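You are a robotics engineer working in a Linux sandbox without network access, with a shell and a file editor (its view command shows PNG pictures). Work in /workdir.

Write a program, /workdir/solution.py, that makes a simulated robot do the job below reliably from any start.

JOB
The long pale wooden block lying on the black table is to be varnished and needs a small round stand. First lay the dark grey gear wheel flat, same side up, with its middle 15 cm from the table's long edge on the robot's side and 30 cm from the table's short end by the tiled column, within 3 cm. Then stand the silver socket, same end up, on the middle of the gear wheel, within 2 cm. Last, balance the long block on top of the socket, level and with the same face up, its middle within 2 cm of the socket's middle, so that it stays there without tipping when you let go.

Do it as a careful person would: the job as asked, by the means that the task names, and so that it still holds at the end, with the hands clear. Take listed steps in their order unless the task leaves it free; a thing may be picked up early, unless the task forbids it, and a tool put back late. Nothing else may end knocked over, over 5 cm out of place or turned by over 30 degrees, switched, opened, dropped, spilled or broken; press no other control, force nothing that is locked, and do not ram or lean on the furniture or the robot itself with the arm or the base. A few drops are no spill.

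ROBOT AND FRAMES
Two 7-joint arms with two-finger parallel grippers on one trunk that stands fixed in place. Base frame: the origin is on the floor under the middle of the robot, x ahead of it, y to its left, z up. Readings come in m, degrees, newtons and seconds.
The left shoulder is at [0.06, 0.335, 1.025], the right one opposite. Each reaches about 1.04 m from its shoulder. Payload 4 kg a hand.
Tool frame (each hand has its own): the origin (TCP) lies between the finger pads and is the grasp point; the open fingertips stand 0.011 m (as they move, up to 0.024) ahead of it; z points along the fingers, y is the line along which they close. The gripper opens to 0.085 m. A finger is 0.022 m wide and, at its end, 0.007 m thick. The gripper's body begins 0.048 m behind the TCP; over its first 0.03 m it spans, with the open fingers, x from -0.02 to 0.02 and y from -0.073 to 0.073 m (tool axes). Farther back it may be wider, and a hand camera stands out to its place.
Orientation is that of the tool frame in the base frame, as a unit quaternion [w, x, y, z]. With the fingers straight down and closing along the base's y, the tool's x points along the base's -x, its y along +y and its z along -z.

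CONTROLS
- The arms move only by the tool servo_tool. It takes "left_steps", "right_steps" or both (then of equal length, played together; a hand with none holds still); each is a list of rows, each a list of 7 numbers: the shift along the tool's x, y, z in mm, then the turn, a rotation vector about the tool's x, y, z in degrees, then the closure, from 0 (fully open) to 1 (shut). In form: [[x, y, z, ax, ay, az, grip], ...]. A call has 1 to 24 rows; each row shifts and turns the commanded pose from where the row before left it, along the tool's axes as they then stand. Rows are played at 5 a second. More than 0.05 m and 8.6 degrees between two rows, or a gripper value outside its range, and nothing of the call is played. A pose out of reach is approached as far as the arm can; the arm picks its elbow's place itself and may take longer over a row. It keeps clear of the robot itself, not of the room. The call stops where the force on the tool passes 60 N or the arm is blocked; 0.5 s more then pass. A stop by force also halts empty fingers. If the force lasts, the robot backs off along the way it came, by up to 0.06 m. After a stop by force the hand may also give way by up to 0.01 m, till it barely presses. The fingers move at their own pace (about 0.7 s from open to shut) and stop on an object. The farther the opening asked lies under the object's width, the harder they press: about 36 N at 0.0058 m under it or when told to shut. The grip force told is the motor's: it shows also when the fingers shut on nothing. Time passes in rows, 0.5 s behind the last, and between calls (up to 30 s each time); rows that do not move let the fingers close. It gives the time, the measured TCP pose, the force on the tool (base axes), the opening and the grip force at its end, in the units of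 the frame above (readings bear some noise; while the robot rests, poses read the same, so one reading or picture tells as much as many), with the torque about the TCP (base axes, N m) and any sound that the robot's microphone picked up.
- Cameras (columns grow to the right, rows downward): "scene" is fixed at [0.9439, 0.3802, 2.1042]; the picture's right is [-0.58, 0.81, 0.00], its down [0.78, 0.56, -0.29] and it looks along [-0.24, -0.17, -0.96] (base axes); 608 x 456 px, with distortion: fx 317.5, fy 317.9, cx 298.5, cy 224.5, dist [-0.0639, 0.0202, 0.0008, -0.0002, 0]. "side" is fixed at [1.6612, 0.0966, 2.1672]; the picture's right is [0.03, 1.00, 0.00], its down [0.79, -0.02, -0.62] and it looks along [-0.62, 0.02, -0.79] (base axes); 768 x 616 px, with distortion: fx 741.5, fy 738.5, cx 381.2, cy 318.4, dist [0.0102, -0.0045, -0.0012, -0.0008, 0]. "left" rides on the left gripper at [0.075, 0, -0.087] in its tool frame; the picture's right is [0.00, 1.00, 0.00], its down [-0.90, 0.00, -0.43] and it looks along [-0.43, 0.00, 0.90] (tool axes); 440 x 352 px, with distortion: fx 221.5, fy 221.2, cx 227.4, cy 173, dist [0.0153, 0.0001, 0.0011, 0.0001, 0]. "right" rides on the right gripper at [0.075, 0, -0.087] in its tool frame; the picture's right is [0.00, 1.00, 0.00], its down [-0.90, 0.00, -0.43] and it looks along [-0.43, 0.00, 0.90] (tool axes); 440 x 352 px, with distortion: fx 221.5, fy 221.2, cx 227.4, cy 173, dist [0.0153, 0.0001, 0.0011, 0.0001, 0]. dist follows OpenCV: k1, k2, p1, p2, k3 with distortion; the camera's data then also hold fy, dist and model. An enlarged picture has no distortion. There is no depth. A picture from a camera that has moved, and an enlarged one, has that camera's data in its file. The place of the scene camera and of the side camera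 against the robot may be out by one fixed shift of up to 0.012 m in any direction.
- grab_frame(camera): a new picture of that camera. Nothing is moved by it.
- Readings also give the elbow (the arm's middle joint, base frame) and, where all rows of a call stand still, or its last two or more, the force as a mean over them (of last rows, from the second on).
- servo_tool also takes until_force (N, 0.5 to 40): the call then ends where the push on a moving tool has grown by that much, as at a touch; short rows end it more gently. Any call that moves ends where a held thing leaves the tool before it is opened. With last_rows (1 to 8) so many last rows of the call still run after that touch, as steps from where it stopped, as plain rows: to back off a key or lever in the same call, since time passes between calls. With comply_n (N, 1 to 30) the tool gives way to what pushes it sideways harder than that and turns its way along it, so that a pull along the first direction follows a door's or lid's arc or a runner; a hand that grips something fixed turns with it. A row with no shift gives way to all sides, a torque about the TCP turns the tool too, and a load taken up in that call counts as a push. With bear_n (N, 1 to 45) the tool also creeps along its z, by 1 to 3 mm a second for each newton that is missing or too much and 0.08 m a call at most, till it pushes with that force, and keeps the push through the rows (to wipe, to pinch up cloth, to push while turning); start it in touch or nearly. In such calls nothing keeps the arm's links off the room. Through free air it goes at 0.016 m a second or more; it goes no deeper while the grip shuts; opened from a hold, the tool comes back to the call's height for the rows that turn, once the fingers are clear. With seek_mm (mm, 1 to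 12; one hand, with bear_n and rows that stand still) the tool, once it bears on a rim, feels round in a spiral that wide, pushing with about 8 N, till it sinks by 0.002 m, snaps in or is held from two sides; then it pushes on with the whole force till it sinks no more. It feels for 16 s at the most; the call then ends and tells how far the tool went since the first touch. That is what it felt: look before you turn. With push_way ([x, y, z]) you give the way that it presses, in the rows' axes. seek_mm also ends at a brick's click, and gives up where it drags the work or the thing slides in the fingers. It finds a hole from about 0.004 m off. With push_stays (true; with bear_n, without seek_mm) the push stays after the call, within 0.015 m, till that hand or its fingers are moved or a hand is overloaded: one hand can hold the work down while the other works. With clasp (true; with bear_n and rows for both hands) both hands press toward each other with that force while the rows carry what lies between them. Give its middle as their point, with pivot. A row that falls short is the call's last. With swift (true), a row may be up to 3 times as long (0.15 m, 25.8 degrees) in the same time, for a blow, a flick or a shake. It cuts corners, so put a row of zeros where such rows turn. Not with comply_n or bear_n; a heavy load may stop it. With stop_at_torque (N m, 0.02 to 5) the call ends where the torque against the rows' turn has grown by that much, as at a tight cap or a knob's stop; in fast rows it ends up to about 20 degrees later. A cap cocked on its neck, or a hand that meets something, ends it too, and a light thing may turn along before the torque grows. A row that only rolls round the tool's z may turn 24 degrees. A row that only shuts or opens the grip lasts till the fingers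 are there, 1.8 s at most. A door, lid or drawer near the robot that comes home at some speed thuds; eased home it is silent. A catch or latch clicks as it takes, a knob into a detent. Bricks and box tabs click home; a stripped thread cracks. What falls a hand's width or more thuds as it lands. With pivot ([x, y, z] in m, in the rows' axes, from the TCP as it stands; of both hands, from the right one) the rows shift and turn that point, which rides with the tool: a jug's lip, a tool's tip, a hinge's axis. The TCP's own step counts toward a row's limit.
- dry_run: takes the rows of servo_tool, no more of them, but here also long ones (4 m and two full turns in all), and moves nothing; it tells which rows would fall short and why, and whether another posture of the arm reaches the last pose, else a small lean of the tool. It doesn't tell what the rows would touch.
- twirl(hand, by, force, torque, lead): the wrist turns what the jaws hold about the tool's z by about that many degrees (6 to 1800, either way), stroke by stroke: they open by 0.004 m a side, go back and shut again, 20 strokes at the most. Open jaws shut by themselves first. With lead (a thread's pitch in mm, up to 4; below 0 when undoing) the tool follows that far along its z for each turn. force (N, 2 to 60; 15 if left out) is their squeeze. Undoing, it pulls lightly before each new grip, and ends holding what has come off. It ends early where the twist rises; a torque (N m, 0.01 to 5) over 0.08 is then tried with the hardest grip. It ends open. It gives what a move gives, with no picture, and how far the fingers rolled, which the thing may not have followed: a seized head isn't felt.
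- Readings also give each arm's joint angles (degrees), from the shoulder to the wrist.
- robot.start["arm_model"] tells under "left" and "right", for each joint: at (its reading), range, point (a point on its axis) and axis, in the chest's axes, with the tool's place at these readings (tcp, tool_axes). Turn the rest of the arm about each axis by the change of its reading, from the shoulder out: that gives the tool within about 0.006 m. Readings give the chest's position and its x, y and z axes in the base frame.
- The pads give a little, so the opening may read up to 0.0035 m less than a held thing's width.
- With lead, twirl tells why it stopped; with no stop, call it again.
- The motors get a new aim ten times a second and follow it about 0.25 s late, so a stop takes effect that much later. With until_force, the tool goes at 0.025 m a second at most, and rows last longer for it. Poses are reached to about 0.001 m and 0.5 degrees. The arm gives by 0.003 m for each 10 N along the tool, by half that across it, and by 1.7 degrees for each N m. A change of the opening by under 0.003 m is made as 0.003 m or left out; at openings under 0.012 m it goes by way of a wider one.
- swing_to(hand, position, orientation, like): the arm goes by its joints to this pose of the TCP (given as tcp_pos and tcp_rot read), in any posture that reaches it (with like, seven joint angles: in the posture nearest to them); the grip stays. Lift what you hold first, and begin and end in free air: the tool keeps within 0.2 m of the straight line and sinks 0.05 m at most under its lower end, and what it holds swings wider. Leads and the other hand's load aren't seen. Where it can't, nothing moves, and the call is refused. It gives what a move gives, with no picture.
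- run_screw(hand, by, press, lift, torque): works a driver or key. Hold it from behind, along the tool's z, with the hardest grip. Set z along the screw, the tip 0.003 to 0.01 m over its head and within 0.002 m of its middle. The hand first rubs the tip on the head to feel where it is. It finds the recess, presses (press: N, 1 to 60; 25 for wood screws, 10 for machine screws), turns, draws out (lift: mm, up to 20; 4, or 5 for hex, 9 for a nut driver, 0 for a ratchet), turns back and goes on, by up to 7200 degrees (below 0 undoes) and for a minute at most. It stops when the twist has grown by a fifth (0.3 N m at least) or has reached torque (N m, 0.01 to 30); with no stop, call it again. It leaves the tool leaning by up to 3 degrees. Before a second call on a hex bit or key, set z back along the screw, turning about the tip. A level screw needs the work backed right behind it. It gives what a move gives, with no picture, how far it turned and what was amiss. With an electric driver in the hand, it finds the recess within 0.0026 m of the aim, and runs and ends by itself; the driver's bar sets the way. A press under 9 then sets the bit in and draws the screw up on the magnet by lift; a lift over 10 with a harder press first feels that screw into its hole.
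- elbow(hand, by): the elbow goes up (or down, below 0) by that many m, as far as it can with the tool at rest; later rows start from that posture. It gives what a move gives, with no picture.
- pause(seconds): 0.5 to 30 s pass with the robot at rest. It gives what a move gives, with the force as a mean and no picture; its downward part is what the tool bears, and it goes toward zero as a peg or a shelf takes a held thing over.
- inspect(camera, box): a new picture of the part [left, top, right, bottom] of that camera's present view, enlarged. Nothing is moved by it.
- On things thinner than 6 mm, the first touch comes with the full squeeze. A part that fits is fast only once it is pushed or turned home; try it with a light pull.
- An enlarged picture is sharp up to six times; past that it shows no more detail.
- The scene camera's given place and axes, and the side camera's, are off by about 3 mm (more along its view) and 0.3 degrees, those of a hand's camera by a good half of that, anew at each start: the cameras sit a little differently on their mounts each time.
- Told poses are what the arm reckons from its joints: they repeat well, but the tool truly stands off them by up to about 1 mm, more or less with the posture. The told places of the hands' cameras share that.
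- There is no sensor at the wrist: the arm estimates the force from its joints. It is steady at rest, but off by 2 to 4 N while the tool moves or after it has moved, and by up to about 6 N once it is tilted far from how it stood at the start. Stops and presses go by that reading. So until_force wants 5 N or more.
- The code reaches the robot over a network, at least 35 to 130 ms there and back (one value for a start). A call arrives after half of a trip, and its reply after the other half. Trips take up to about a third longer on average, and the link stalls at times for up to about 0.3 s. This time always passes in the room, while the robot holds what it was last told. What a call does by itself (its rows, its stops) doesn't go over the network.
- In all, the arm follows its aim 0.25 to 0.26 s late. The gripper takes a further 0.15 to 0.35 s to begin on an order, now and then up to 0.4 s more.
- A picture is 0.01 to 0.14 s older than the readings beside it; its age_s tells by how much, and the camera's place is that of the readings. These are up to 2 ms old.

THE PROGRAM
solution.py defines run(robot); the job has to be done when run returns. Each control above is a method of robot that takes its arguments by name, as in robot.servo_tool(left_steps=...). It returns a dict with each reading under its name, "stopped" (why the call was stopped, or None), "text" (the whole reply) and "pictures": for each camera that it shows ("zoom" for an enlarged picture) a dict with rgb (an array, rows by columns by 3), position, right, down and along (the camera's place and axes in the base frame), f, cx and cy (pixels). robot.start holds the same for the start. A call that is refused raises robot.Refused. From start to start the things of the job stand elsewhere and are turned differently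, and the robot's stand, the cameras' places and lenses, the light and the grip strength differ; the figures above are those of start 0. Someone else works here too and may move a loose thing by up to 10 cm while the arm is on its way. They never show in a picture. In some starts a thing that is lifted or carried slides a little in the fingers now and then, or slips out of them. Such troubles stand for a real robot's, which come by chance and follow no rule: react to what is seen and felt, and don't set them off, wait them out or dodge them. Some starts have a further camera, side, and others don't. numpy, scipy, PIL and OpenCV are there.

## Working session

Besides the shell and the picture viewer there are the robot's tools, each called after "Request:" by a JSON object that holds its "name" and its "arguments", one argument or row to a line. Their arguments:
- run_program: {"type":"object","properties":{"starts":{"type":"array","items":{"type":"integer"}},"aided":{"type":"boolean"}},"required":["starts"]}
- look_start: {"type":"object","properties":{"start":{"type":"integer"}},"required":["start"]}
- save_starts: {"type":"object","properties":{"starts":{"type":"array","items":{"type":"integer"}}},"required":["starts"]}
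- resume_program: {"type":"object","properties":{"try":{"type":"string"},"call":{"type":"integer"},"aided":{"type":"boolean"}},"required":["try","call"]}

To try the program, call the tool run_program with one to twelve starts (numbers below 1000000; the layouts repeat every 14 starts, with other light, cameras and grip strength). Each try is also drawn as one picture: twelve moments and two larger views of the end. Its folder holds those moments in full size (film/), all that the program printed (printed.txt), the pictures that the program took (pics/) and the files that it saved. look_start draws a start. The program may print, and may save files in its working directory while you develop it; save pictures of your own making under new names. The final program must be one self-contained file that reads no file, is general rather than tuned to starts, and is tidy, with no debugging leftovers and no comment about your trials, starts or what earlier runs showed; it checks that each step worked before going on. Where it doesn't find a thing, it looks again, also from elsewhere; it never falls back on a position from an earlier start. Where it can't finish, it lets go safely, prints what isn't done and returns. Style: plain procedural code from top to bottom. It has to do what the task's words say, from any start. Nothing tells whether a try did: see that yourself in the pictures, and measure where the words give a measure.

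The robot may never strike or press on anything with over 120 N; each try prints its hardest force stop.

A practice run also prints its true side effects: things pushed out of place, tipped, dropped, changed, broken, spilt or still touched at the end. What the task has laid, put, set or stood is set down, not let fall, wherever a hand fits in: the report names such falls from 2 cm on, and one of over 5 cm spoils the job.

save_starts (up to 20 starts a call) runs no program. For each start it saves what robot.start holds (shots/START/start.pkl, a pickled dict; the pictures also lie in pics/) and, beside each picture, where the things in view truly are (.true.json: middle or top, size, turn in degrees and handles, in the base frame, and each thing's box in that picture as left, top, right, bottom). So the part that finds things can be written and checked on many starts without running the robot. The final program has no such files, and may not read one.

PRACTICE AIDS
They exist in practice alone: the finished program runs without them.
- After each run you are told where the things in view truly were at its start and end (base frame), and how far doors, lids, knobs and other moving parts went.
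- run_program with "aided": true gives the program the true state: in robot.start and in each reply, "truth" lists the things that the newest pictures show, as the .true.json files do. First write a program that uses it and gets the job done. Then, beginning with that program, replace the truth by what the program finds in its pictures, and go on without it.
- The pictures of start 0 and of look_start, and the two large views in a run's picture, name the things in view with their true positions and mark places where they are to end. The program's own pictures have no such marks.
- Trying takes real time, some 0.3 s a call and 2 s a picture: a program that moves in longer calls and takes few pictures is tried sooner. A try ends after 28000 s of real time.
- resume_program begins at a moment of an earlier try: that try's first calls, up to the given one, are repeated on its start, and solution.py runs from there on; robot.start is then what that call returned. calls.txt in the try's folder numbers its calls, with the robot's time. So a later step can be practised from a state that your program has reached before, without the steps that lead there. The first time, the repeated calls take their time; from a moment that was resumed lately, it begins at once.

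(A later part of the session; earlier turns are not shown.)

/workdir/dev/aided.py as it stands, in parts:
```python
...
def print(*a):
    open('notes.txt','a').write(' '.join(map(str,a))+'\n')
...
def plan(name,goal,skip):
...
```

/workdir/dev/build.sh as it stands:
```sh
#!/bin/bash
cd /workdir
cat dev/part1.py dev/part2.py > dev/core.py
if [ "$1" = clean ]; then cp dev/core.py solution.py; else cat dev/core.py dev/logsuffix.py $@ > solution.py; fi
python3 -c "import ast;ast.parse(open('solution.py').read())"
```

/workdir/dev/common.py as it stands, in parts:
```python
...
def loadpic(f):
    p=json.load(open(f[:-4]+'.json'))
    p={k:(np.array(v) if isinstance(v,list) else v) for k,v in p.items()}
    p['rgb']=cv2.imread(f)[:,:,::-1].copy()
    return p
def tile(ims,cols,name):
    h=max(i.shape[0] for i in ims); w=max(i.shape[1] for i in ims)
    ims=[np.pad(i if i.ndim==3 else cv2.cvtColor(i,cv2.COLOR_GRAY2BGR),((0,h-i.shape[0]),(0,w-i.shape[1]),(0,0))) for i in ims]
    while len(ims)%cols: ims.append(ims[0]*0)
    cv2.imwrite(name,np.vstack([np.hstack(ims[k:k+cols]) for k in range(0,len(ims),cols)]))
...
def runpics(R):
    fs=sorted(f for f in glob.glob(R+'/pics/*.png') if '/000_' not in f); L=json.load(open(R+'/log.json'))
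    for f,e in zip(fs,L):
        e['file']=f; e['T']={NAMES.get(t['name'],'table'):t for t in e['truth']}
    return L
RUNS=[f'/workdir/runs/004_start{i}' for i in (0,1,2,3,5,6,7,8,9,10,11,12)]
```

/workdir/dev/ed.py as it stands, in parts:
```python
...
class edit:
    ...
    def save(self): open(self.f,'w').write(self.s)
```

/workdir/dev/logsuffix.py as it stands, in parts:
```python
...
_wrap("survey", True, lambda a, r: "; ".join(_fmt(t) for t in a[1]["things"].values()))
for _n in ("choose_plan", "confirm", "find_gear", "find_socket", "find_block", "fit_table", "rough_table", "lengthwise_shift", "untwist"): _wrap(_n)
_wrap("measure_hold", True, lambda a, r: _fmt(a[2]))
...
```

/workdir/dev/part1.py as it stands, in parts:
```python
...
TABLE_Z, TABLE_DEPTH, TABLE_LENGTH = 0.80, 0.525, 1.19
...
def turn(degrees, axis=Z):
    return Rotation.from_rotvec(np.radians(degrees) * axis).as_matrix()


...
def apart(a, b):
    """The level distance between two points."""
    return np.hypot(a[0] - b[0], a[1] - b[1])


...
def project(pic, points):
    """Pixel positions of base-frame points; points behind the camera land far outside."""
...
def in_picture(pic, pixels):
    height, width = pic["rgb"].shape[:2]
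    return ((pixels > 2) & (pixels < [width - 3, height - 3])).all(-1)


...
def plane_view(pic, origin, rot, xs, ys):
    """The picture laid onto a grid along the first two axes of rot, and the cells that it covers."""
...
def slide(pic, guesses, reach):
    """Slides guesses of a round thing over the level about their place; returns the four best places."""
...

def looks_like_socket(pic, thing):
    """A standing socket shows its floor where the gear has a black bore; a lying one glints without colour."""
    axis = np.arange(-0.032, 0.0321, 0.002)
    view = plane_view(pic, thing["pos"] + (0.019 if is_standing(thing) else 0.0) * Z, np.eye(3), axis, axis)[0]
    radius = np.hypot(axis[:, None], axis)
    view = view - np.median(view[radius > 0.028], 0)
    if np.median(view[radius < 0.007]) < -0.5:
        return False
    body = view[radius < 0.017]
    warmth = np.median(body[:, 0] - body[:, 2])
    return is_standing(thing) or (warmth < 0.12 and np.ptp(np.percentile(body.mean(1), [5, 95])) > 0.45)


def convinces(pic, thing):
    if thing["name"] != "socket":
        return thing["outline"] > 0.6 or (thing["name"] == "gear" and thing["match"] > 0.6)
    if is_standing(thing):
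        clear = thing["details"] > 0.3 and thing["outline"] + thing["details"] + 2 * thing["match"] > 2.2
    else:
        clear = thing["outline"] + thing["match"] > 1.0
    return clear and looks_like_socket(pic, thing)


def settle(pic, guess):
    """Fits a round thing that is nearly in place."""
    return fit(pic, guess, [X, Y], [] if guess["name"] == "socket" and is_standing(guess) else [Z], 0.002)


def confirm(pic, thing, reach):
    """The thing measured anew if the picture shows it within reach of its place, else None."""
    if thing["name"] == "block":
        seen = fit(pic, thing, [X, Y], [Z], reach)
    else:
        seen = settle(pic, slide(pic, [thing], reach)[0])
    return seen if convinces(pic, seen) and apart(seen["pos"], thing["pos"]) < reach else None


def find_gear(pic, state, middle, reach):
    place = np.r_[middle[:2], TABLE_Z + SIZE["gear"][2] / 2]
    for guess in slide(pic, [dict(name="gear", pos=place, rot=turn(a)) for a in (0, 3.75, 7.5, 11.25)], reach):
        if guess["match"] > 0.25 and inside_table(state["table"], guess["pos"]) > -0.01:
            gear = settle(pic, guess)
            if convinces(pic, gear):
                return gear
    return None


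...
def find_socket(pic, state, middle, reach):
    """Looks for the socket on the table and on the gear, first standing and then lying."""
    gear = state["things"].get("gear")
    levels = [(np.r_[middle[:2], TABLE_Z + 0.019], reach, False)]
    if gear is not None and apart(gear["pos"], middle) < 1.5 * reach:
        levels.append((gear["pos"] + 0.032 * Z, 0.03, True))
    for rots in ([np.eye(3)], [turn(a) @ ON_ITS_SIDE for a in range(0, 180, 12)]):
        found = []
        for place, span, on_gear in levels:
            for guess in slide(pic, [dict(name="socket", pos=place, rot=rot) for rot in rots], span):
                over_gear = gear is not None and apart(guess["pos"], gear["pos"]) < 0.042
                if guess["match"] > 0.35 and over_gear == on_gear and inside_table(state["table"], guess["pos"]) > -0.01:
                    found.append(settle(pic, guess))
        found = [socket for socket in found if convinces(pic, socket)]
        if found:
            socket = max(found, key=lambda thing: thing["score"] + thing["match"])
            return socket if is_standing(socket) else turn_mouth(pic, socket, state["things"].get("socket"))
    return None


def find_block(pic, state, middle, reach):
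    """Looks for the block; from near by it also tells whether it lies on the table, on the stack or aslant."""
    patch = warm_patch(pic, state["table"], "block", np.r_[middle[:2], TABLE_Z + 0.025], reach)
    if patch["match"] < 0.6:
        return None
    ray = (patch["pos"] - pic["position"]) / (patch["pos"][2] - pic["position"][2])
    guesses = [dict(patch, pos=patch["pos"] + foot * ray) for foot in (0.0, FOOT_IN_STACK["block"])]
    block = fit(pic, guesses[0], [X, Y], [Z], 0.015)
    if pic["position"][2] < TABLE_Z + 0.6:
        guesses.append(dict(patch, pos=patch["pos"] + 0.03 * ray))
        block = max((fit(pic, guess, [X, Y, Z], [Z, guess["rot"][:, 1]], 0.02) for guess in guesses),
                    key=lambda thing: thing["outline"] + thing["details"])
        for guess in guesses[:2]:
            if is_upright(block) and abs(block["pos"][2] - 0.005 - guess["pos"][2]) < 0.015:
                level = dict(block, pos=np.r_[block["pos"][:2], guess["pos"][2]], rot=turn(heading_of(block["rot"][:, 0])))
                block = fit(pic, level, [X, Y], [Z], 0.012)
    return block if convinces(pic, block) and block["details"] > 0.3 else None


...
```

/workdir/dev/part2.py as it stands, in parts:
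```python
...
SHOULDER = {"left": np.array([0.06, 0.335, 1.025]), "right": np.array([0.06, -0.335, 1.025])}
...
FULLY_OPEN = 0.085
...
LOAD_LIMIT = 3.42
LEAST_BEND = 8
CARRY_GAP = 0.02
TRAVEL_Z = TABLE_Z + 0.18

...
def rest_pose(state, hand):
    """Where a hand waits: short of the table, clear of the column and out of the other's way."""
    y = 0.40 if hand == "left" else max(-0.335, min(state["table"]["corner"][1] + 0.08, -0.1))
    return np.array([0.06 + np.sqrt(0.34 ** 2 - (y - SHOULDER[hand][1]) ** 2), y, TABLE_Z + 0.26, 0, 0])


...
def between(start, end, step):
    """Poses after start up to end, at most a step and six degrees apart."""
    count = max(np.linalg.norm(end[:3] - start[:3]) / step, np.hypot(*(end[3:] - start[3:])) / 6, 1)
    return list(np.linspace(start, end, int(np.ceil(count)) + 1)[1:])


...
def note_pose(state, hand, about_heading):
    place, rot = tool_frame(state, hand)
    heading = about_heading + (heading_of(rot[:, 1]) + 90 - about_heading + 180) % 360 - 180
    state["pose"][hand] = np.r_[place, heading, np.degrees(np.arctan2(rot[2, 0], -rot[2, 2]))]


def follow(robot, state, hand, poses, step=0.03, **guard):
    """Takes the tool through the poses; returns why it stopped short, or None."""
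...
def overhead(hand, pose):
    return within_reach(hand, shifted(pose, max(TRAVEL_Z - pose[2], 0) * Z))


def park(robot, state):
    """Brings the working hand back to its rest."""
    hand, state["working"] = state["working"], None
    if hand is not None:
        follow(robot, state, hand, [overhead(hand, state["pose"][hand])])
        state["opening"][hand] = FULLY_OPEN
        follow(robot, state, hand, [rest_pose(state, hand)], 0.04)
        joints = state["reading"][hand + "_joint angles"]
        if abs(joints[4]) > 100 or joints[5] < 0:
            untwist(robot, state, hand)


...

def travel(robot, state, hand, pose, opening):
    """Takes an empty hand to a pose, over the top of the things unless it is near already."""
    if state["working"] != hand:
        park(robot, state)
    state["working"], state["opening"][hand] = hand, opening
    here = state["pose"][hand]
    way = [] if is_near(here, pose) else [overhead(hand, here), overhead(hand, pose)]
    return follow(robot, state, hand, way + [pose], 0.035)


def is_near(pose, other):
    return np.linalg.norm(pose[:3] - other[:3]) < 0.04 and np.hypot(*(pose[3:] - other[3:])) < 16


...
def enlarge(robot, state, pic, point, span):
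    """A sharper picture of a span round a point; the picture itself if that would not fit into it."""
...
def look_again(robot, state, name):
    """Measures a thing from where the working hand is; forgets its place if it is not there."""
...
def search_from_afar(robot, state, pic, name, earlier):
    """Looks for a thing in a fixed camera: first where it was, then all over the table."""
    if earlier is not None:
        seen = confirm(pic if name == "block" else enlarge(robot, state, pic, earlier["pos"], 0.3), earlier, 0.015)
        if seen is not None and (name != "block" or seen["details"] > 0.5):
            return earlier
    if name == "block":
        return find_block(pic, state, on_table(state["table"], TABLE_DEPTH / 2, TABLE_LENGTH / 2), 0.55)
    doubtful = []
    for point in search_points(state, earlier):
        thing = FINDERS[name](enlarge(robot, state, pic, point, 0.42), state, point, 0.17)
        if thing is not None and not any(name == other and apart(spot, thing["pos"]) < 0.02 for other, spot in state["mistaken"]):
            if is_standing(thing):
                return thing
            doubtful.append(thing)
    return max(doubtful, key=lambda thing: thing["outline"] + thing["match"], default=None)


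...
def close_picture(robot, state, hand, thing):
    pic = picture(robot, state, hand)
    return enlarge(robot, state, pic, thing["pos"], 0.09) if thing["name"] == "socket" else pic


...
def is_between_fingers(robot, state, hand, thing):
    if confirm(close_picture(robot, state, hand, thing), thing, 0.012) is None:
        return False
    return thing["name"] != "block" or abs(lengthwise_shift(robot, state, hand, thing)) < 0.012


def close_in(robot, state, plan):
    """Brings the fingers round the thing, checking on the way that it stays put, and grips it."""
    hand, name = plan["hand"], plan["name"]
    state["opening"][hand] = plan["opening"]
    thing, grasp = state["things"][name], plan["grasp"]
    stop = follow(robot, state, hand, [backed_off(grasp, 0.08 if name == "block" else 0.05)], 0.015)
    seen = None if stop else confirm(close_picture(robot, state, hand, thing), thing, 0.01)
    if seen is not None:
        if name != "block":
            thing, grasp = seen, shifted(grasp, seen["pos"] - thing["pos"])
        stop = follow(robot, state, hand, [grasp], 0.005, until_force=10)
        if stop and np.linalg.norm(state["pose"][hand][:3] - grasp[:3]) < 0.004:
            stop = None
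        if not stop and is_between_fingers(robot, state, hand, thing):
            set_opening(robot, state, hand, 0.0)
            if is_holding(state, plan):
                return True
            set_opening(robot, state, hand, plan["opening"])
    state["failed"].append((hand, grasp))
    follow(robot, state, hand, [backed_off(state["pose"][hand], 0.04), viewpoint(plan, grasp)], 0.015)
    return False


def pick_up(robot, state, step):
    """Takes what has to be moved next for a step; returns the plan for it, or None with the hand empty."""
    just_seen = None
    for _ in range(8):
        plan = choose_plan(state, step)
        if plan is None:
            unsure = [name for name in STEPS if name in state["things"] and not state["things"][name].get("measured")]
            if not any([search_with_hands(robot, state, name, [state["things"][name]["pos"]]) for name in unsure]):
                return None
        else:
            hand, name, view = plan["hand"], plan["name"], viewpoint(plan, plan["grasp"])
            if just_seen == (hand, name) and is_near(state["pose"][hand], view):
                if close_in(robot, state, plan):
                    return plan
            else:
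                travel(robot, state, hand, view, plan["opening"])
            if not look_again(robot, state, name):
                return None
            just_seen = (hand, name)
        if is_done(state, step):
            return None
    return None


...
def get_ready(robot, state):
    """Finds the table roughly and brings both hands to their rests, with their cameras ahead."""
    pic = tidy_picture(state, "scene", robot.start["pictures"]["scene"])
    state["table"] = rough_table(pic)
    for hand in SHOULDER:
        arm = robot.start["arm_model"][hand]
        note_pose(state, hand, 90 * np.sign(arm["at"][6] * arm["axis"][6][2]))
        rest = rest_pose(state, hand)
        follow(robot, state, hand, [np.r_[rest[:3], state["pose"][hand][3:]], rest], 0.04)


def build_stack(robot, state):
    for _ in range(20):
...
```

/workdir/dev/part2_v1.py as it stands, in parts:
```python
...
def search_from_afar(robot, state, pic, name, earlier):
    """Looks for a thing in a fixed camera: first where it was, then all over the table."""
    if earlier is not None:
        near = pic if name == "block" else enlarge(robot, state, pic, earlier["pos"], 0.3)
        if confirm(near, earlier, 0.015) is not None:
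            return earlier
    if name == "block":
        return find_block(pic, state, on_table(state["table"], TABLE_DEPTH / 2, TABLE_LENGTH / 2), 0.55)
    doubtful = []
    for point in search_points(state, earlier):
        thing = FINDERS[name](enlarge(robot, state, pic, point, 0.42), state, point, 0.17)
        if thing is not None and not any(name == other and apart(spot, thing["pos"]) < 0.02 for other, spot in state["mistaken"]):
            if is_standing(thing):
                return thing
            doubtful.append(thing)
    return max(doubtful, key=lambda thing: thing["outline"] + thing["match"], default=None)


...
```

```bash
cd /workdir; awk '$1>76 && $1<112' runs/013_start117/notes.txt | grep "(call" | cut -c1-140 | head -30; ls runs/013_start117/pics | head -80 | tr '\n' ' '; cat dev/common.py
```

```text
  77.1       (call 55 grab_frame {'camera': 'right'})
  77.1       (call 56 inspect {'camera': 'right', 'box': [127, 85, 324, 223]})
  79.3       (call 58 grab_frame {'camera': 'right'})
  79.3       (call 59 inspect {'camera': 'right', 'box': [142, 118, 312, 239]})
  80.8       (call 61 grab_frame {'camera': 'right'})
  80.8       (call 62 inspect {'camera': 'right', 'box': [129, 87, 321, 223]})
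  83.8       (call 64 grab_frame {'camera': 'right'})
  83.8       (call 65 inspect {'camera': 'right', 'box': [131, 87, 324, 223]})
  86.0       (call 67 grab_frame {'camera': 'right'})
  86.0       (call 68 inspect {'camera': 'right', 'box': [141, 120, 311, 239]})
  87.5       (call 70 grab_frame {'camera': 'right'})
  87.5       (call 71 inspect {'camera': 'right', 'box': [130, 87, 322, 222]})
  90.5       (call 73 grab_frame {'camera': 'right'})
  90.5       (call 74 inspect {'camera': 'right', 'box': [130, 87, 324, 223]})
  92.9       (call 76 grab_frame {'camera': 'right'})
  92.9       (call 77 inspect {'camera': 'right', 'box': [141, 120, 310, 239]})
  94.4       (call 79 grab_frame {'camera': 'right'})
  94.4       (call 80 inspect {'camera': 'right', 'box': [131, 88, 323, 223]})
  97.4       (call 82 grab_frame {'camera': 'right'})
  97.4       (call 83 inspect {'camera': 'right', 'box': [129, 86, 323, 223]})
  99.6       (call 85 grab_frame {'camera': 'right'})
  99.6       (call 86 inspect {'camera': 'right', 'box': [140, 119, 311, 240]})
 101.1       (call 88 grab_frame {'camera': 'right'})
 101.1       (call 89 inspect {'camera': 'right', 'box': [131, 87, 323, 223]})
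 105.1     (call 92 grab_frame {'camera': 'scene'})
 105.1     (call 93 inspect {'camera': 'scene', 'box': [102, 223, 256, 338]})
 105.1     (call 94 inspect {'camera': 'scene', 'box': [137, 205, 290, 319]})
 110.0       (call 96 grab_frame {'camera': 'left'})
 110.0       (call 97 inspect {'camera': 'left', 'box': [132, 89, 323, 224]})
000_left.json 000_left.png 000_right.json 000_right.png 000_scene.json 000_scene.png 000_side.json 000_side.png 007_scene.json 007_scene.png 008_side.json 008_side.png 010_right.json 010_right.png 013_scene.json 013_scene.png 014_zoom.json 014_zoom.png 015_zoom.json 015_zoom.png 016_zoom.json 016_zoom.png 018_right.json 018_right.png 020_zoom.json 020_zoom.png 022_right.json 022_right.png 024_right.json 024_right.png 032_right.json 032_right.png 033_zoom.json 033_zoom.png 037_scene.json 037_scene.png 038_zoom.json 038_zoom.png 039_zoom.json 039_zoom.png 042_right.json 042_right.png 043_zoom.json 043_zoom.png 045_right.json 045_right.png 046_zoom.json 046_zoom.png 048_right.json 048_right.png 049_zoom.json 049_zoom.png 060_scene.json 060_scene.png 061_zoom.json 061_zoom.png 062_zoom.json 062_zoom.png 063_zoom.json 063_zoom.png 066_right.json 066_right.png 067_zoom.json 067_zoom.png 069_right.json 069_right.png 070_zoom.json 070_zoom.png 072_right.json 072_right.png 073_zoom.json 073_zoom.png 076_right.json 076_right.png 077_zoom.json 077_zoom.png 079_right.json 079_right.png 080_zoom.json 080_zoom.png import pickle,cv2,numpy as np,json
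def load(i):
    s=pickle.load(open(f'/workdir/shots/{i}/start.pkl','rb'))
    t={}
    for c in s['pictures']:
        for th in json.load(open(f'/workdir/shots/{i}/pics/000_{c}.true.json'))['things']:
            t[th['name']]=th
    return s,t
def project(p,P):
    P=np.asarray(P,float); d=P-np.asarray(p['position'])
    z=d@np.asarray(p['along']); x=d@np.asarray(p['right'])/z; y=d@np.asarray(p['down'])/z
    if p.get('dist') is not None:
        k1,k2,p1,p2,k3=p['dist']; r2=x*x+y*y; g=1+r2*(k1+r2*(k2+r2*k3))
        x,y=x*g+2*p1*x*y+p2*(r2+2*x*x), y*g+p1*(r2+2*y*y)+2*p2*x*y
    return np.stack([p['f']*x+p['cx'],p.get('fy',p['f'])*y+p['cy']],-1)
def ortho(p,x0,x1,y0,y1,z,res):
    xs=np.arange(x0,x1,res); ys=np.arange(y0,y1,res)
    X,Y=np.meshgrid(xs,ys,indexing='ij')
    uv=project(p,np.stack([X,Y,X*0+z],-1)).astype(np.float32)
    return cv2.remap(p['rgb'],uv[...,0],uv[...,1],cv2.INTER_CUBIC)
def loadpic(f):
    p=json.load(open(f[:-4]+'.json'))
    p={k:(np.array(v) if isinstance(v,list) else v) for k,v in p.items()}
    p['rgb']=cv2.imread(f)[:,:,::-1].copy()
    return p
def tile(ims,cols,name):
    h=max(i.shape[0] for i in ims); w=max(i.shape[1] for i in ims)
    ims=[np.pad(i if i.ndim==3 else cv2.cvtColor(i,cv2.COLOR_GRAY2BGR),((0,h-i.shape[0]),(0,w-i.shape[1]),(0,0))) for i in ims]
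    while len(ims)%cols: ims.append(ims[0]*0)
    cv2.imwrite(name,np.vstack([np.hstack(ims[k:k+cols]) for k in range(0,len(ims),cols)]))
import glob
NAMES={'gear wheel':'gear','socket':'socket','wooden block':'block','sanding block':'sander'}
def runpics(R):
    fs=sorted(f for f in glob.glob(R+'/pics/*.png') if '/000_' not in f); L=json.load(open(R+'/log.json'))
    for f,e in zip(fs,L):
        e['file']=f; e['T']={NAMES.get(t['name'],'table'):t for t in e['truth']}
    return L
RUNS=[f'/workdir/runs/004_start{i}' for i in (0,1,2,3,5,6,7,8,9,10,11,12)]
```

```bash
cd /workdir/dev; python3 - <<'E'
from common import *
R='/workdir/runs/013_start117/pics/'
fs=['043','046','067','070','073','079','088']
import os
fs=sorted(f for f in os.listdir(R) if f.endswith('zoom.png'))
print(fs)
ims=[cv2.resize(cv2.imread(R+f),(400,290)) for f in ['043_zoom.png','046_zoom.png','049_zoom.png','067_zoom.png','070_zoom.png','073_zoom.png','077_zoom.png','080_zoom.png',fs[fs.index('080_zoom.png')+9]]]
tile(ims,3,'out/s117.png')
E
```

```text
['014_zoom.png', '015_zoom.png', '016_zoom.png', '020_zoom.png', '033_zoom.png', '038_zoom.png', '039_zoom.png', '043_zoom.png', '046_zoom.png', '049_zoom.png', '061_zoom.png', '062_zoom.png', '063_zoom.png', '067_zoom.png', '070_zoom.png', '073_zoom.png', '077_zoom.png', '080_zoom.png', '083_zoom.png', '087_zoom.png', '090_zoom.png', '093_zoom.png', '097_zoom.png', '100_zoom.png', '103_zoom.png', '108_zoom.png', '109_zoom.png', '112_zoom.png', '116_zoom.png', '119_zoom.png', '124_zoom.png', '126_zoom.png', '133_zoom.png', '138_zoom.png', '139_zoom.png', '148_zoom.png', '152_zoom.png', '155_zoom.png']
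```

View /workdir/dev/out/s117.png

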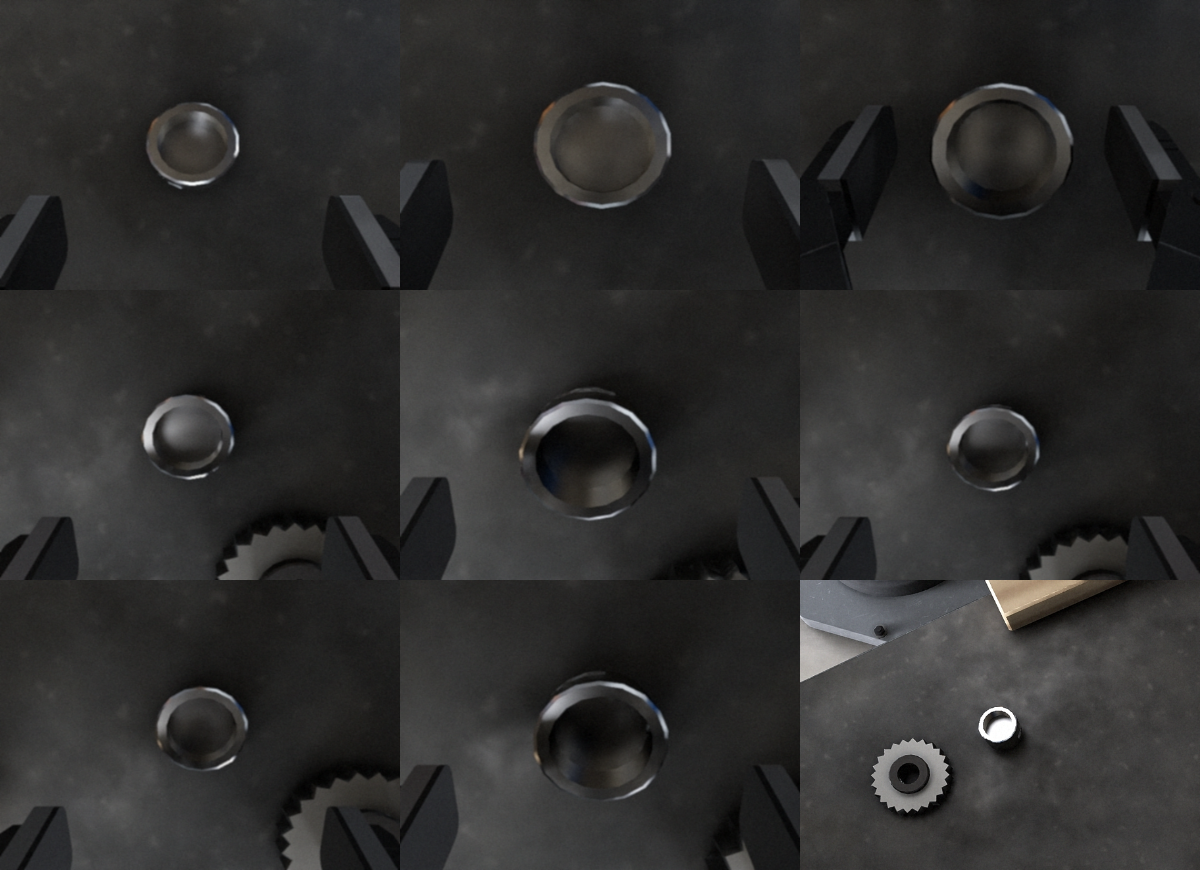

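```bash
cd /workdir/dev; cat ev11.py; ls
```

```text
import sys,time; sys.path.insert(0,'/workdir/dev')
from common import load,tile,loadpic,runpics,RUNS
import part1
from part1 import *
from collections import defaultdict
np.set_printoptions(suppress=True,precision=2,linewidth=200)
O=defaultdict(list)
def true(T,n):
    t=T[n]; c=np.array(t['centre'],float)
    if n=='gear': c[2]+=0.002
    return dict(name=n,pos=c,rot=turn(t['yaw']))
for R in RUNS:
    L=runpics(R); top=L[0]['T']['table']['top']; table=dict(corner=np.array([top[0]-0.2625,top[1]-0.595,0.8]),rot=np.eye(3)); s=int(R.split('start')[1]); k=0; T={}
    for e in L:
        T.update(e['T']); p=loadpic(e['file']); w=e['tag'].split()
        state=dict(table=table,things={'gear':true(T,'gear')}); jobs=[]
        if e['tag']=='tile':
            c=on_table(table,(0.14,0.40)[k//2],(0.12,0.42)[k%2]); k+=1; jobs=[('gear',c,0.17),('socket',c,0.17)]
        elif w[0] in('look','placed') and not e['zoom']:
            jobs=[(n,true(T,w[1])['pos']+0.01,0.13) for n in ('gear','socket','block')]
        for n,c,reach in jobs:
            t0=time.time(); q=FINDERS[n](p,state,c,reach); tr=true(T,n); inside=(np.abs(tr['pos']-c)[:2]<reach-0.02).all() and in_picture(p,project(p,tr['pos']))
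            if q is None:
                if inside and (n==w[-1] or e['tag']=='tile' or (n,e['tag'])==('gear','placed socket')): print('MISS',s,e['tag'],n,e['file'])
                continue
            d=(q['pos']-tr['pos'])*1000
            if np.linalg.norm(d)>(25 if e['tag']=='tile' else 9): print('FALSE',s,e['tag'],n,d,q['rot'][2,2].round(2),q['match'],q['outline'],q['details'],e['file']); continue
            O[n,e['tag'],bool(is_standing(q))].append([q['match'],q['outline'],q['details'],*np.abs(d),time.time()-t0])
for k in sorted(O): a=np.array(O[k]); print(k,len(a),'min',a.min(0)[:3],'max',a.max(0)[3:])
aided.py
build.sh
chk.py
col.py
common.py
core.py
ed.py
ev1.py
ev10.py
ev11.py
ev12.py
ev13.py
ev14.py
ev15.py
ev2.py
ev3.py
ev4.py
ev5.py
ev6.py
ev7.py
ev8.py
ev9.py
exp1.py
exp2.py
jext.py
jstart.py
lay.py
logsuffix.py
mont.py
o1.py
o2.py
o3.py
out
part1.py
part1_v1.py
part2.py
part2_v1.py
t1.py
t2.py
tab.py
tile.py
vis.py
```

```bash
cd /workdir/dev; cat > ev16.py <<'E'
import sys,time,glob,os; sys.path.insert(0,'/workdir/dev')
from common import load,tile,loadpic,runpics,RUNS
from part1 import *
np.set_printoptions(suppress=True,precision=2,linewidth=200)
def darkness(pic,thing):
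    axis = np.arange(-0.032, 0.0321, 0.002)
    view = plane_view(pic, thing["pos"] + 0.019 * Z, np.eye(3), axis, axis)[0]
    radius = np.hypot(axis[:, None], axis)
    view = view - np.median(view[radius > 0.028], 0)
    return np.median(view[radius < 0.007])
neg=[];pos=[]
for R in RUNS:
    L=runpics(R); T={}
    for e in L:
        T.update(e['T']); p=loadpic(e['file'])
        if 'gear' not in T or 'socket' not in T: continue
        g=np.array(T['gear']['centre'],float); s=np.array(T['socket']['centre'],float)
        far=p['position'][2]>1.6
        if far and not e['zoom']: continue
        if apart(g,s)>0.08 and in_picture(p,project(p,g)):
            for z in (0.819,0.845):
                for q in slide(p,[dict(name='socket',pos=np.r_[g[:2],z],rot=np.eye(3))],0.03):
                    q=settle(p,q)
                    if apart(q['pos'],s)>0.04 and q['details']>0.3 and q['outline']+q['details']+2*q['match']>2.0: neg.append((far,q['outline'],q['details'],q['match'],darkness(p,q),z,apart(q['pos'],g),e['tag'],e['file']))
        if in_picture(p,project(p,s)) and apart(s,T['block']['centre'])>0.03:
            q=settle(p,slide(p,[dict(name='socket',pos=s,rot=np.eye(3))],0.015)[0])
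            pos.append((far,q['outline'],q['details'],q['match'],darkness(p,q),s[2],apart(q['pos'],s),e['tag'],e['file']))
print('NEG')
for n in sorted(neg,key=lambda n:-n[1]-n[2])[:25]: print(n[0],np.array(n[1:7]),n[7],n[8][-30:])
print('POS darkest')
for n in sorted(pos,key=lambda n:n[4])[:25]: print(n[0],np.array(n[1:7]),n[7],n[8][-30:])
E
python3 ev16.py
```

```text
NEG
False [ 0.85  0.87  0.78 -1.01  0.84  0.01] look gear /004_start1/pics/024_right.png
False [ 0.86  0.78  0.81 -0.98  0.84  0.01] look gear 004_start10/pics/024_right.png
False [ 0.86  0.76  0.81 -0.89  0.84  0.01] look gear /004_start9/pics/025_right.png
False [ 0.84  0.76  0.81 -0.84  0.84  0.01] placed gear /004_start1/pics/044_right.png
False [ 0.88  0.72  0.77 -1.1   0.84  0.  ] look gear /004_start7/pics/023_right.png
False [ 0.84  0.74  0.81 -0.84  0.84  0.01] look gear /004_start9/pics/070_right.png
False [ 0.77  0.78  0.67 -0.77  0.84  0.02] placed gear /004_start12/pics/045_left.png
False [ 0.83  0.71  0.8  -0.99  0.84  0.01] look gear /004_start2/pics/024_right.png
False [ 0.54  0.98  0.67 -1.28  0.84  0.02] look gear 004_start11/pics/068_right.png
False [ 0.78  0.74  0.8  -0.96  0.84  0.01] look gear /004_start9/pics/048_right.png
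False [ 0.84  0.68  0.73 -0.88  0.84  0.  ] placed gear s/004_start6/pics/045_left.png
False [ 0.65  0.86  0.61 -1.09  0.84  0.02] look gear /004_start12/pics/025_left.png
True [ 0.64  0.86  0.26 -0.16  0.82  0.01] tile s/004_start7/pics/013_zoom.png
False [ 0.65  0.85  0.65 -1.    0.84  0.01] placed gear /004_start5/pics/044_right.png
False [ 0.68  0.81  0.77 -0.87  0.84  0.01] look socket /004_start1/pics/053_right.png
True [0.74 0.74 0.32 3.   0.82 0.02] tile s/004_start9/pics/013_zoom.png
False [ 0.87  0.61  0.79 -0.84  0.84  0.01] placed gear 004_start10/pics/044_right.png
False [ 0.55  0.93  0.72 -1.05  0.84  0.02] lifted socket 004_start10/pics/062_right.png
False [ 0.9   0.57  0.71 -0.89  0.84  0.  ] look gear s/004_start6/pics/025_left.png
False [ 0.63  0.83  0.54 -1.12  0.82  0.01] look gear s/004_start8/pics/047_zoom.png
True [ 0.8   0.66  0.32 -0.94  0.84  0.02] tile /004_start12/pics/015_zoom.png
True [0.74 0.71 0.27 0.   0.84 0.03] tile s/004_start9/pics/013_zoom.png
False [ 0.88  0.57  0.72 -1.43  0.82  0.01] look gear s/004_start8/pics/070_zoom.png
True [ 0.74  0.69  0.59 -1.56  0.84  0.03] tile s/004_start7/pics/012_zoom.png
False [ 0.69  0.74  0.66 -0.35  0.84  0.  ] held gear /004_start12/pics/038_left.png
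POS darkest
False [ 0.72  0.93  0.66 -0.67  0.89  0.  ] lifted socket s/004_start2/pics/062_left.png
False [ 0.69  0.96  0.7  -0.64  0.86  0.  ] held socket s/004_start2/pics/066_left.png
True [ 0.55  0.4   0.22 -0.6   0.86  0.01] held socket s/004_start1/pics/067_zoom.png
False [ 0.87  0.92  0.69 -0.57  0.86  0.  ] held socket s/004_start3/pics/067_left.png
False [ 0.89  0.91  0.71 -0.5   0.82  0.  ] gripped socket s/004_start2/pics/060_left.png
False [ 0.94  0.92  0.69 -0.49  0.89  0.  ] lifted socket s/004_start3/pics/063_left.png
False [ 0.92  1.    0.79 -0.48  0.89  0.  ] lifted socket /004_start7/pics/083_right.png
False [ 0.87  0.95  0.76 -0.46  0.82  0.  ] between socket s/004_start2/pics/057_left.png
False [ 1.    0.99  0.77 -0.45  0.9   0.  ] lifted socket s/004_start0/pics/083_left.png
False [ 0.9   0.93  0.72 -0.39  0.82  0.  ] between socket s/004_start3/pics/058_left.png
False [ 0.91  0.92  0.72 -0.38  0.82  0.  ] gripped socket s/004_start3/pics/061_left.png
False [ 0.93  0.85  0.51 -0.37  0.86  0.  ] held socket /004_start0/pics/130_right.png
False [ 0.9   0.99  0.76 -0.35  0.82  0.  ] between socket /004_start7/pics/078_right.png
False [ 0.95  0.8   0.48 -0.3   0.86  0.  ] held socket 004_start11/pics/111_right.png
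False [ 0.84  0.72  0.76 -0.3   0.86  0.  ] held socket /004_start1/pics/066_right.png
False [ 0.97  0.91  0.63 -0.3   0.89  0.  ] lifted socket 004_start11/pics/107_right.png
False [ 0.89  0.9   0.65 -0.29  0.89  0.  ] lifted socket /004_start0/pics/106_right.png
False [ 0.89  0.97  0.75 -0.29  0.82  0.  ] gripped socket /004_start7/pics/080_right.png
False [ 0.96  0.97  0.8  -0.28  0.86  0.  ] held socket /004_start7/pics/086_right.png
False [ 0.92  0.99  0.81 -0.26  0.82  0.  ] between socket s/004_start0/pics/078_left.png
False [ 0.99  0.97  0.8  -0.25  0.82  0.  ] gripped socket s/004_start0/pics/081_left.png
True [ 0.31  0.69  0.21 -0.21  0.84  0.01] gripped block /004_start12/pics/088_zoom.png
False [ 0.84  0.89  0.59 -0.2   0.82  0.  ] between socket /004_start0/pics/101_right.png
False [ 0.65  0.62  0.51 -0.17  0.86  0.01] held socket /004_start6/pics/111_right.png
False [ 0.91  0.94  0.61 -0.16  0.82  0.  ] gripped socket /004_start0/pics/103_right.png
```

```bash
cd /workdir/dev; cat > ev17.py <<'E'
import sys,time,glob,os; sys.path.insert(0,'/workdir/dev')
from common import load,tile,loadpic,runpics,RUNS
from part1 import *
from collections import defaultdict
np.set_printoptions(suppress=True,precision=2,linewidth=200)
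O=defaultdict(list)
for R in RUNS:
    L=runpics(R); T={}
    for e in L:
        T.update(e['T']); p=loadpic(e['file'])
        if 'gear' not in T or 'socket' not in T: continue
        g=np.array(T['gear']['centre'],float)+[0,0,0.002]; s=np.array(T['socket']['centre'],float)
        far=p['position'][2]>1.6
        if far and not e['zoom']: continue
        if not in_picture(p,project(p,g)) or apart(g,T['block']['centre'])<0.05 or g[2]>0.82: continue
        if 0.01<apart(g,s)<0.05: continue
        q=settle(p,slide(p,[dict(name='gear',pos=g,rot=turn(a)) for a in (0, 3.75, 7.5, 11.25)],0.03)[0])
        O[bool(far),bool(apart(g,s)<0.01),e['tag']].append((q['details'],q['outline'],q['match']))
for k in sorted(O): a=np.array(O[k]); print(k,len(a),'details',np.sort(a[:,0])[[0,len(a)//4,len(a)//2,-1]],'outline',np.sort(a[:,1])[[0,len(a)//2]])
E
python3 ev17.py
```

```text
(False, False, 'between gear') 19 details [0.64 0.93 0.96 1.  ] outline [0.51 0.95]
(False, False, 'between socket') 3 details [0.1  0.1  0.96 0.98] outline [0.87 0.96]
(False, False, 'corner') 4 details [0.87 0.87 0.9  0.93] outline [0.78 0.97]
(False, False, 'gripped gear') 19 details [0.54 0.92 0.96 1.  ] outline [0.51 0.95]
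(False, False, 'gripped socket') 3 details [0.14 0.14 0.97 0.99] outline [0.63 0.96]
(False, False, 'held gear') 6 details [0.18 0.31 0.84 0.93] outline [0.29 0.69]
(False, False, 'held socket') 5 details [0.34 0.45 0.57 0.72] outline [0.71 0.83]
(False, False, 'lifted gear') 6 details [0.7  0.89 0.92 0.96] outline [0.71 0.97]
(False, False, 'lifted socket') 8 details [0.3  0.46 0.86 0.93] outline [0.39 0.59]
(False, False, 'look gear') 38 details [0.83 0.9  0.96 1.  ] outline [0.87 1.  ]
(False, False, 'look socket') 8 details [0.54 0.87 0.97 1.  ] outline [0.62 0.99]
(False, False, 'placed gear') 11 details [0.74 0.89 0.93 0.99] outline [0.82 0.99]
(False, True, 'held block') 1 details [0.29 0.29 0.29 0.29] outline [0.74 0.74]
(False, True, 'held socket') 12 details [0.24 0.38 0.43 0.7 ] outline [0.53 0.64]
(False, True, 'lifted block') 2 details [0.27 0.27 0.5  0.5 ] outline [0.48 0.52]
(False, True, 'look block') 4 details [0.42 0.43 0.44 0.67] outline [0.53 0.6 ]
(False, True, 'placed socket') 12 details [0.42 0.48 0.56 0.84] outline [0.77 0.95]
(True, False, 'held gear') 9 details [0.11 0.34 0.67 0.9 ] outline [0.14 0.54]
(True, False, 'held socket') 5 details [0.61 0.62 0.7  0.72] outline [0.71 0.85]
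(True, False, 'tile') 29 details [0.73 0.86 0.9  1.  ] outline [0.95 0.99]
(True, True, 'gripped block') 5 details [0.4  0.46 0.49 0.67] outline [0.43 1.  ]
(True, True, 'held block') 1 details [0.53 0.53 0.53 0.53] outline [0.9 0.9]
(True, True, 'held socket') 12 details [0.23 0.32 0.4  0.5 ] outline [0.44 0.72]
```

```bash
cd /workdir/dev; cp part1.py part1_v2.py; cp part2.py part2_v2.py; cat ed.py; python3 - <<'E'
from ed import *
e=edit('part1.py')
e('''def looks_like_socket(pic, thing):
    """A standing socket shows its floor where the gear has a black bore; a lying one glints without colour."""
''','''def looks_like_socket(pic, thing, gear):
    """Where the gear may be, a black bore tells its hub from the socket; a lying socket glints without colour."""
''')
e('''    if np.median(view[radius < 0.007]) < -0.5:
''','''    if np.median(view[radius < 0.007]) < -0.5 and (gear is None or apart(gear["pos"], thing["pos"]) < 0.05):
''')
e('def convinces(pic, thing):','def convinces(pic, state, thing):')
e('return clear and looks_like_socket(pic, thing)','return clear and looks_like_socket(pic, thing, state["things"].get("gear"))')
e('def confirm(pic, thing, reach):','def confirm(pic, state, thing, reach):')
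e('convinces(pic, seen)','convinces(pic, state, seen)')
e('convinces(pic, gear)','convinces(pic, state, gear)')
e('convinces(pic, socket)','convinces(pic, state, socket)')
e('convinces(pic, block)','convinces(pic, state, block)')
e.save()
e=edit('part2.py')
e('''        seen = confirm(pic if name == "block" else enlarge(robot, state, pic, earlier["pos"], 0.3), earlier, 0.015)
''','''        near = pic if name == "block" else enlarge(robot, state, pic, earlier["pos"], 0.3)
        seen = confirm(near, state, earlier, 0.015)
''')
e('confirm(close_picture(robot, state, hand, thing), thing, 0.012)','confirm(close_picture(robot, state, hand, thing), state, thing, 0.012)')
e('confirm(close_picture(robot, state, hand, thing), thing, 0.01)','confirm(close_picture(robot, state, hand, thing), state, thing, 0.01)')
e('''LEAST_BEND = 8
''','''LEAST_BEND = 8
EASY_POSTURE = np.array([-15, 5, -15, 98, 0, 76, 0])
''')
e.between('def park(robot, state):','def travel(robot','''def ease_posture(robot, state, hand):
    """Unwinds a resting arm whose shoulder or wrist is twisted, high up and well away from the column."""
    if np.abs(state["reading"][hand + "_joint angles"] - EASY_POSTURE)[:6].max() < 25:
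        return
    rest = rest_pose(state, hand)
    roomy = np.array([0.42, np.clip(rest[1], state["table"]["corner"][1] + 0.25, 0.3), TABLE_Z + 0.3, 0, 0])
    follow(robot, state, hand, [roomy], 0.04)
    try:
        state["reading"] = robot.swing_to(hand=hand, position=roomy[:3].tolist(), orientation=[0, 1, 0, 0],
                                          like=EASY_POSTURE.tolist())
        note_pose(state, hand, 0)
    except robot.Refused:
        print("The", hand, "arm stays in its posture.")
    follow(robot, state, hand, [rest], 0.04)


def park(robot, state):
    """Brings the working hand back to its rest."""
    hand, state["working"] = state["working"], None
    if hand is not None:
        follow(robot, state, hand, [overhead(hand, state["pose"][hand])])
        state["opening"][hand] = FULLY_OPEN
        follow(robot, state, hand, [rest_pose(state, hand)], 0.04)
        ease_posture(robot, state, hand)


''')
e('''        follow(robot, state, hand, [np.r_[rest[:3], state["pose"][hand][3:]], rest], 0.04)
''','''        follow(robot, state, hand, [np.r_[rest[:3], state["pose"][hand][3:]], rest], 0.04)
    for hand in SHOULDER:
        ease_posture(robot, state, hand)
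''')
e('''            if just_seen == (hand, name) and is_near(state["pose"][hand], view):
                if close_in(robot, state, plan):
                    return plan
            else:
                travel(robot, state, hand, view, plan["opening"])
            if not look_again(robot, state, name):
                return None
''','''            stop = None
            if just_seen != (hand, name) or not is_near(state["pose"][hand], view):
                stop = travel(robot, state, hand, view, plan["opening"])
            elif close_in(robot, state, plan):
                return plan
            if stop or not look_again(robot, state, name):
                state["failed"].append((hand, plan["grasp"]))
                return None
''')
e.save()
E
grep -n "def travel" -B3 -A3 part2.py; sed -i 's/"untwist"/"ease_posture"/' logsuffix.py; ./build.sh; python3 ev11.py
```

```text
def sub(s,a,b,n=1):
    assert s.count(a)==n,(a,s.count(a))
    return s.replace(a,b)
class edit:
    def __init__(self,f): self.f='/workdir/dev/'+f; self.s=open(self.f).read()
    def __call__(self,a,b,n=1): self.s=sub(self.s,a,b,n); return self
    def between(self,a,b,new):
        i=self.s.index(a); j=self.s.index(b,i); self.s=self.s[:i]+new+self.s[j:]; return self
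    def save(self): open(self.f,'w').write(self.s)
457-        ease_posture(robot, state, hand)
458-
459-
460:def travel(robot, state, hand, pose, opening):
461-    """Takes an empty hand to a pose, over the top of the things unless it is near already."""
462-    if state["working"] != hand:
463-        park(robot, state)
FALSE 7 look gear socket [-135.95 -209.01   26.  ] 0.0 0.41037 0.603137352887322 0.0 /workdir/runs/004_start7/pics/023_right.png
FALSE 11 look gear socket [-190.19  -63.33   26.  ] 0.0 0.4580774 0.5581010330555051 0.0 /workdir/runs/004_start11/pics/046_right.png
FALSE 12 placed gear socket [-298.84   79.35   26.  ] 0.0 0.44107792 0.5714215123376181 0.0 /workdir/runs/004_start12/pics/045_left.png
('block', 'look block', True) 13 min [0.91 0.91 0.85] max [2.41 6.34 0.   0.2 ]
('block', 'placed block', True) 12 min [0.84 0.94 0.81] max [2.79 4.27 1.   0.18]
('block', 'placed gear', True) 1 min [0.76 0.92 0.97] max [0.06 0.24 0.   0.18]
('block', 'placed socket', True) 1 min [0.85 0.95 0.92] max [0.09 0.38 0.   0.2 ]
('gear', 'look gear', True) 19 min [0.6  0.95 0.83] max [2.01 3.59 0.   0.09]
('gear', 'look socket', True) 6 min [0.37 0.63 0.54] max [2.07 2.26 0.   0.08]
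('gear', 'placed gear', True) 11 min [0.64 0.82 0.74] max [3.24 3.27 0.   0.09]
('gear', 'placed socket', True) 12 min [0.32 0.77 0.42] max [2.9  2.59 0.   0.08]
('gear', 'tile', True) 16 min [0.68 0.96 0.78] max [13.09 13.58  0.    0.12]
('socket', 'look block', True) 1 min [0.43 0.99 0.99] max [1.61 2.36 0.   0.04]
('socket', 'look gear', True) 2 min [0.56 0.73 0.74] max [0.81 3.76 0.   0.05]
('socket', 'look socket', False) 2 min [0.49 0.63 0.  ] max [0.74 0.7  0.   0.22]
('socket', 'look socket', True) 15 min [0.57 0.45 0.35] max [2.46 2.04 0.   0.06]
('socket', 'placed gear', True) 2 min [0.72 0.79 0.46] max [0.78 1.8  0.   0.05]
('socket', 'placed socket', False) 1 min [0.56 0.82 0.  ] max [2.   1.1  0.   0.22]
('socket', 'placed socket', True) 11 min [0.62 0.77 0.78] max [3.9  1.91 0.   0.05]
('socket', 'tile', True) 19 min [0.74 0.7  0.82] max [11.49 12.72  0.    0.1 ]
```

```bash
cd /workdir/dev; python3 - <<'E'
from ed import *
e=edit('part1.py')
e('''        clear = thing["outline"] + thing["match"] > 1.0
''','''        clear = thing["outline"] + thing["match"] > (1.0 if thing["pos"][2] < TABLE_Z + 0.03 else 1.15)
''')
e.save()
E
./build.sh; python3 ev11.py | head -3
```

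```text
('block', 'look block', True) 13 min [0.91 0.91 0.85] max [2.41 6.34 0.   0.2 ]
('block', 'placed block', True) 12 min [0.84 0.94 0.81] max [2.79 4.27 1.   0.19]
('block', 'placed gear', True) 1 min [0.76 0.92 0.97] max [0.06 0.24 0.   0.2 ]
```

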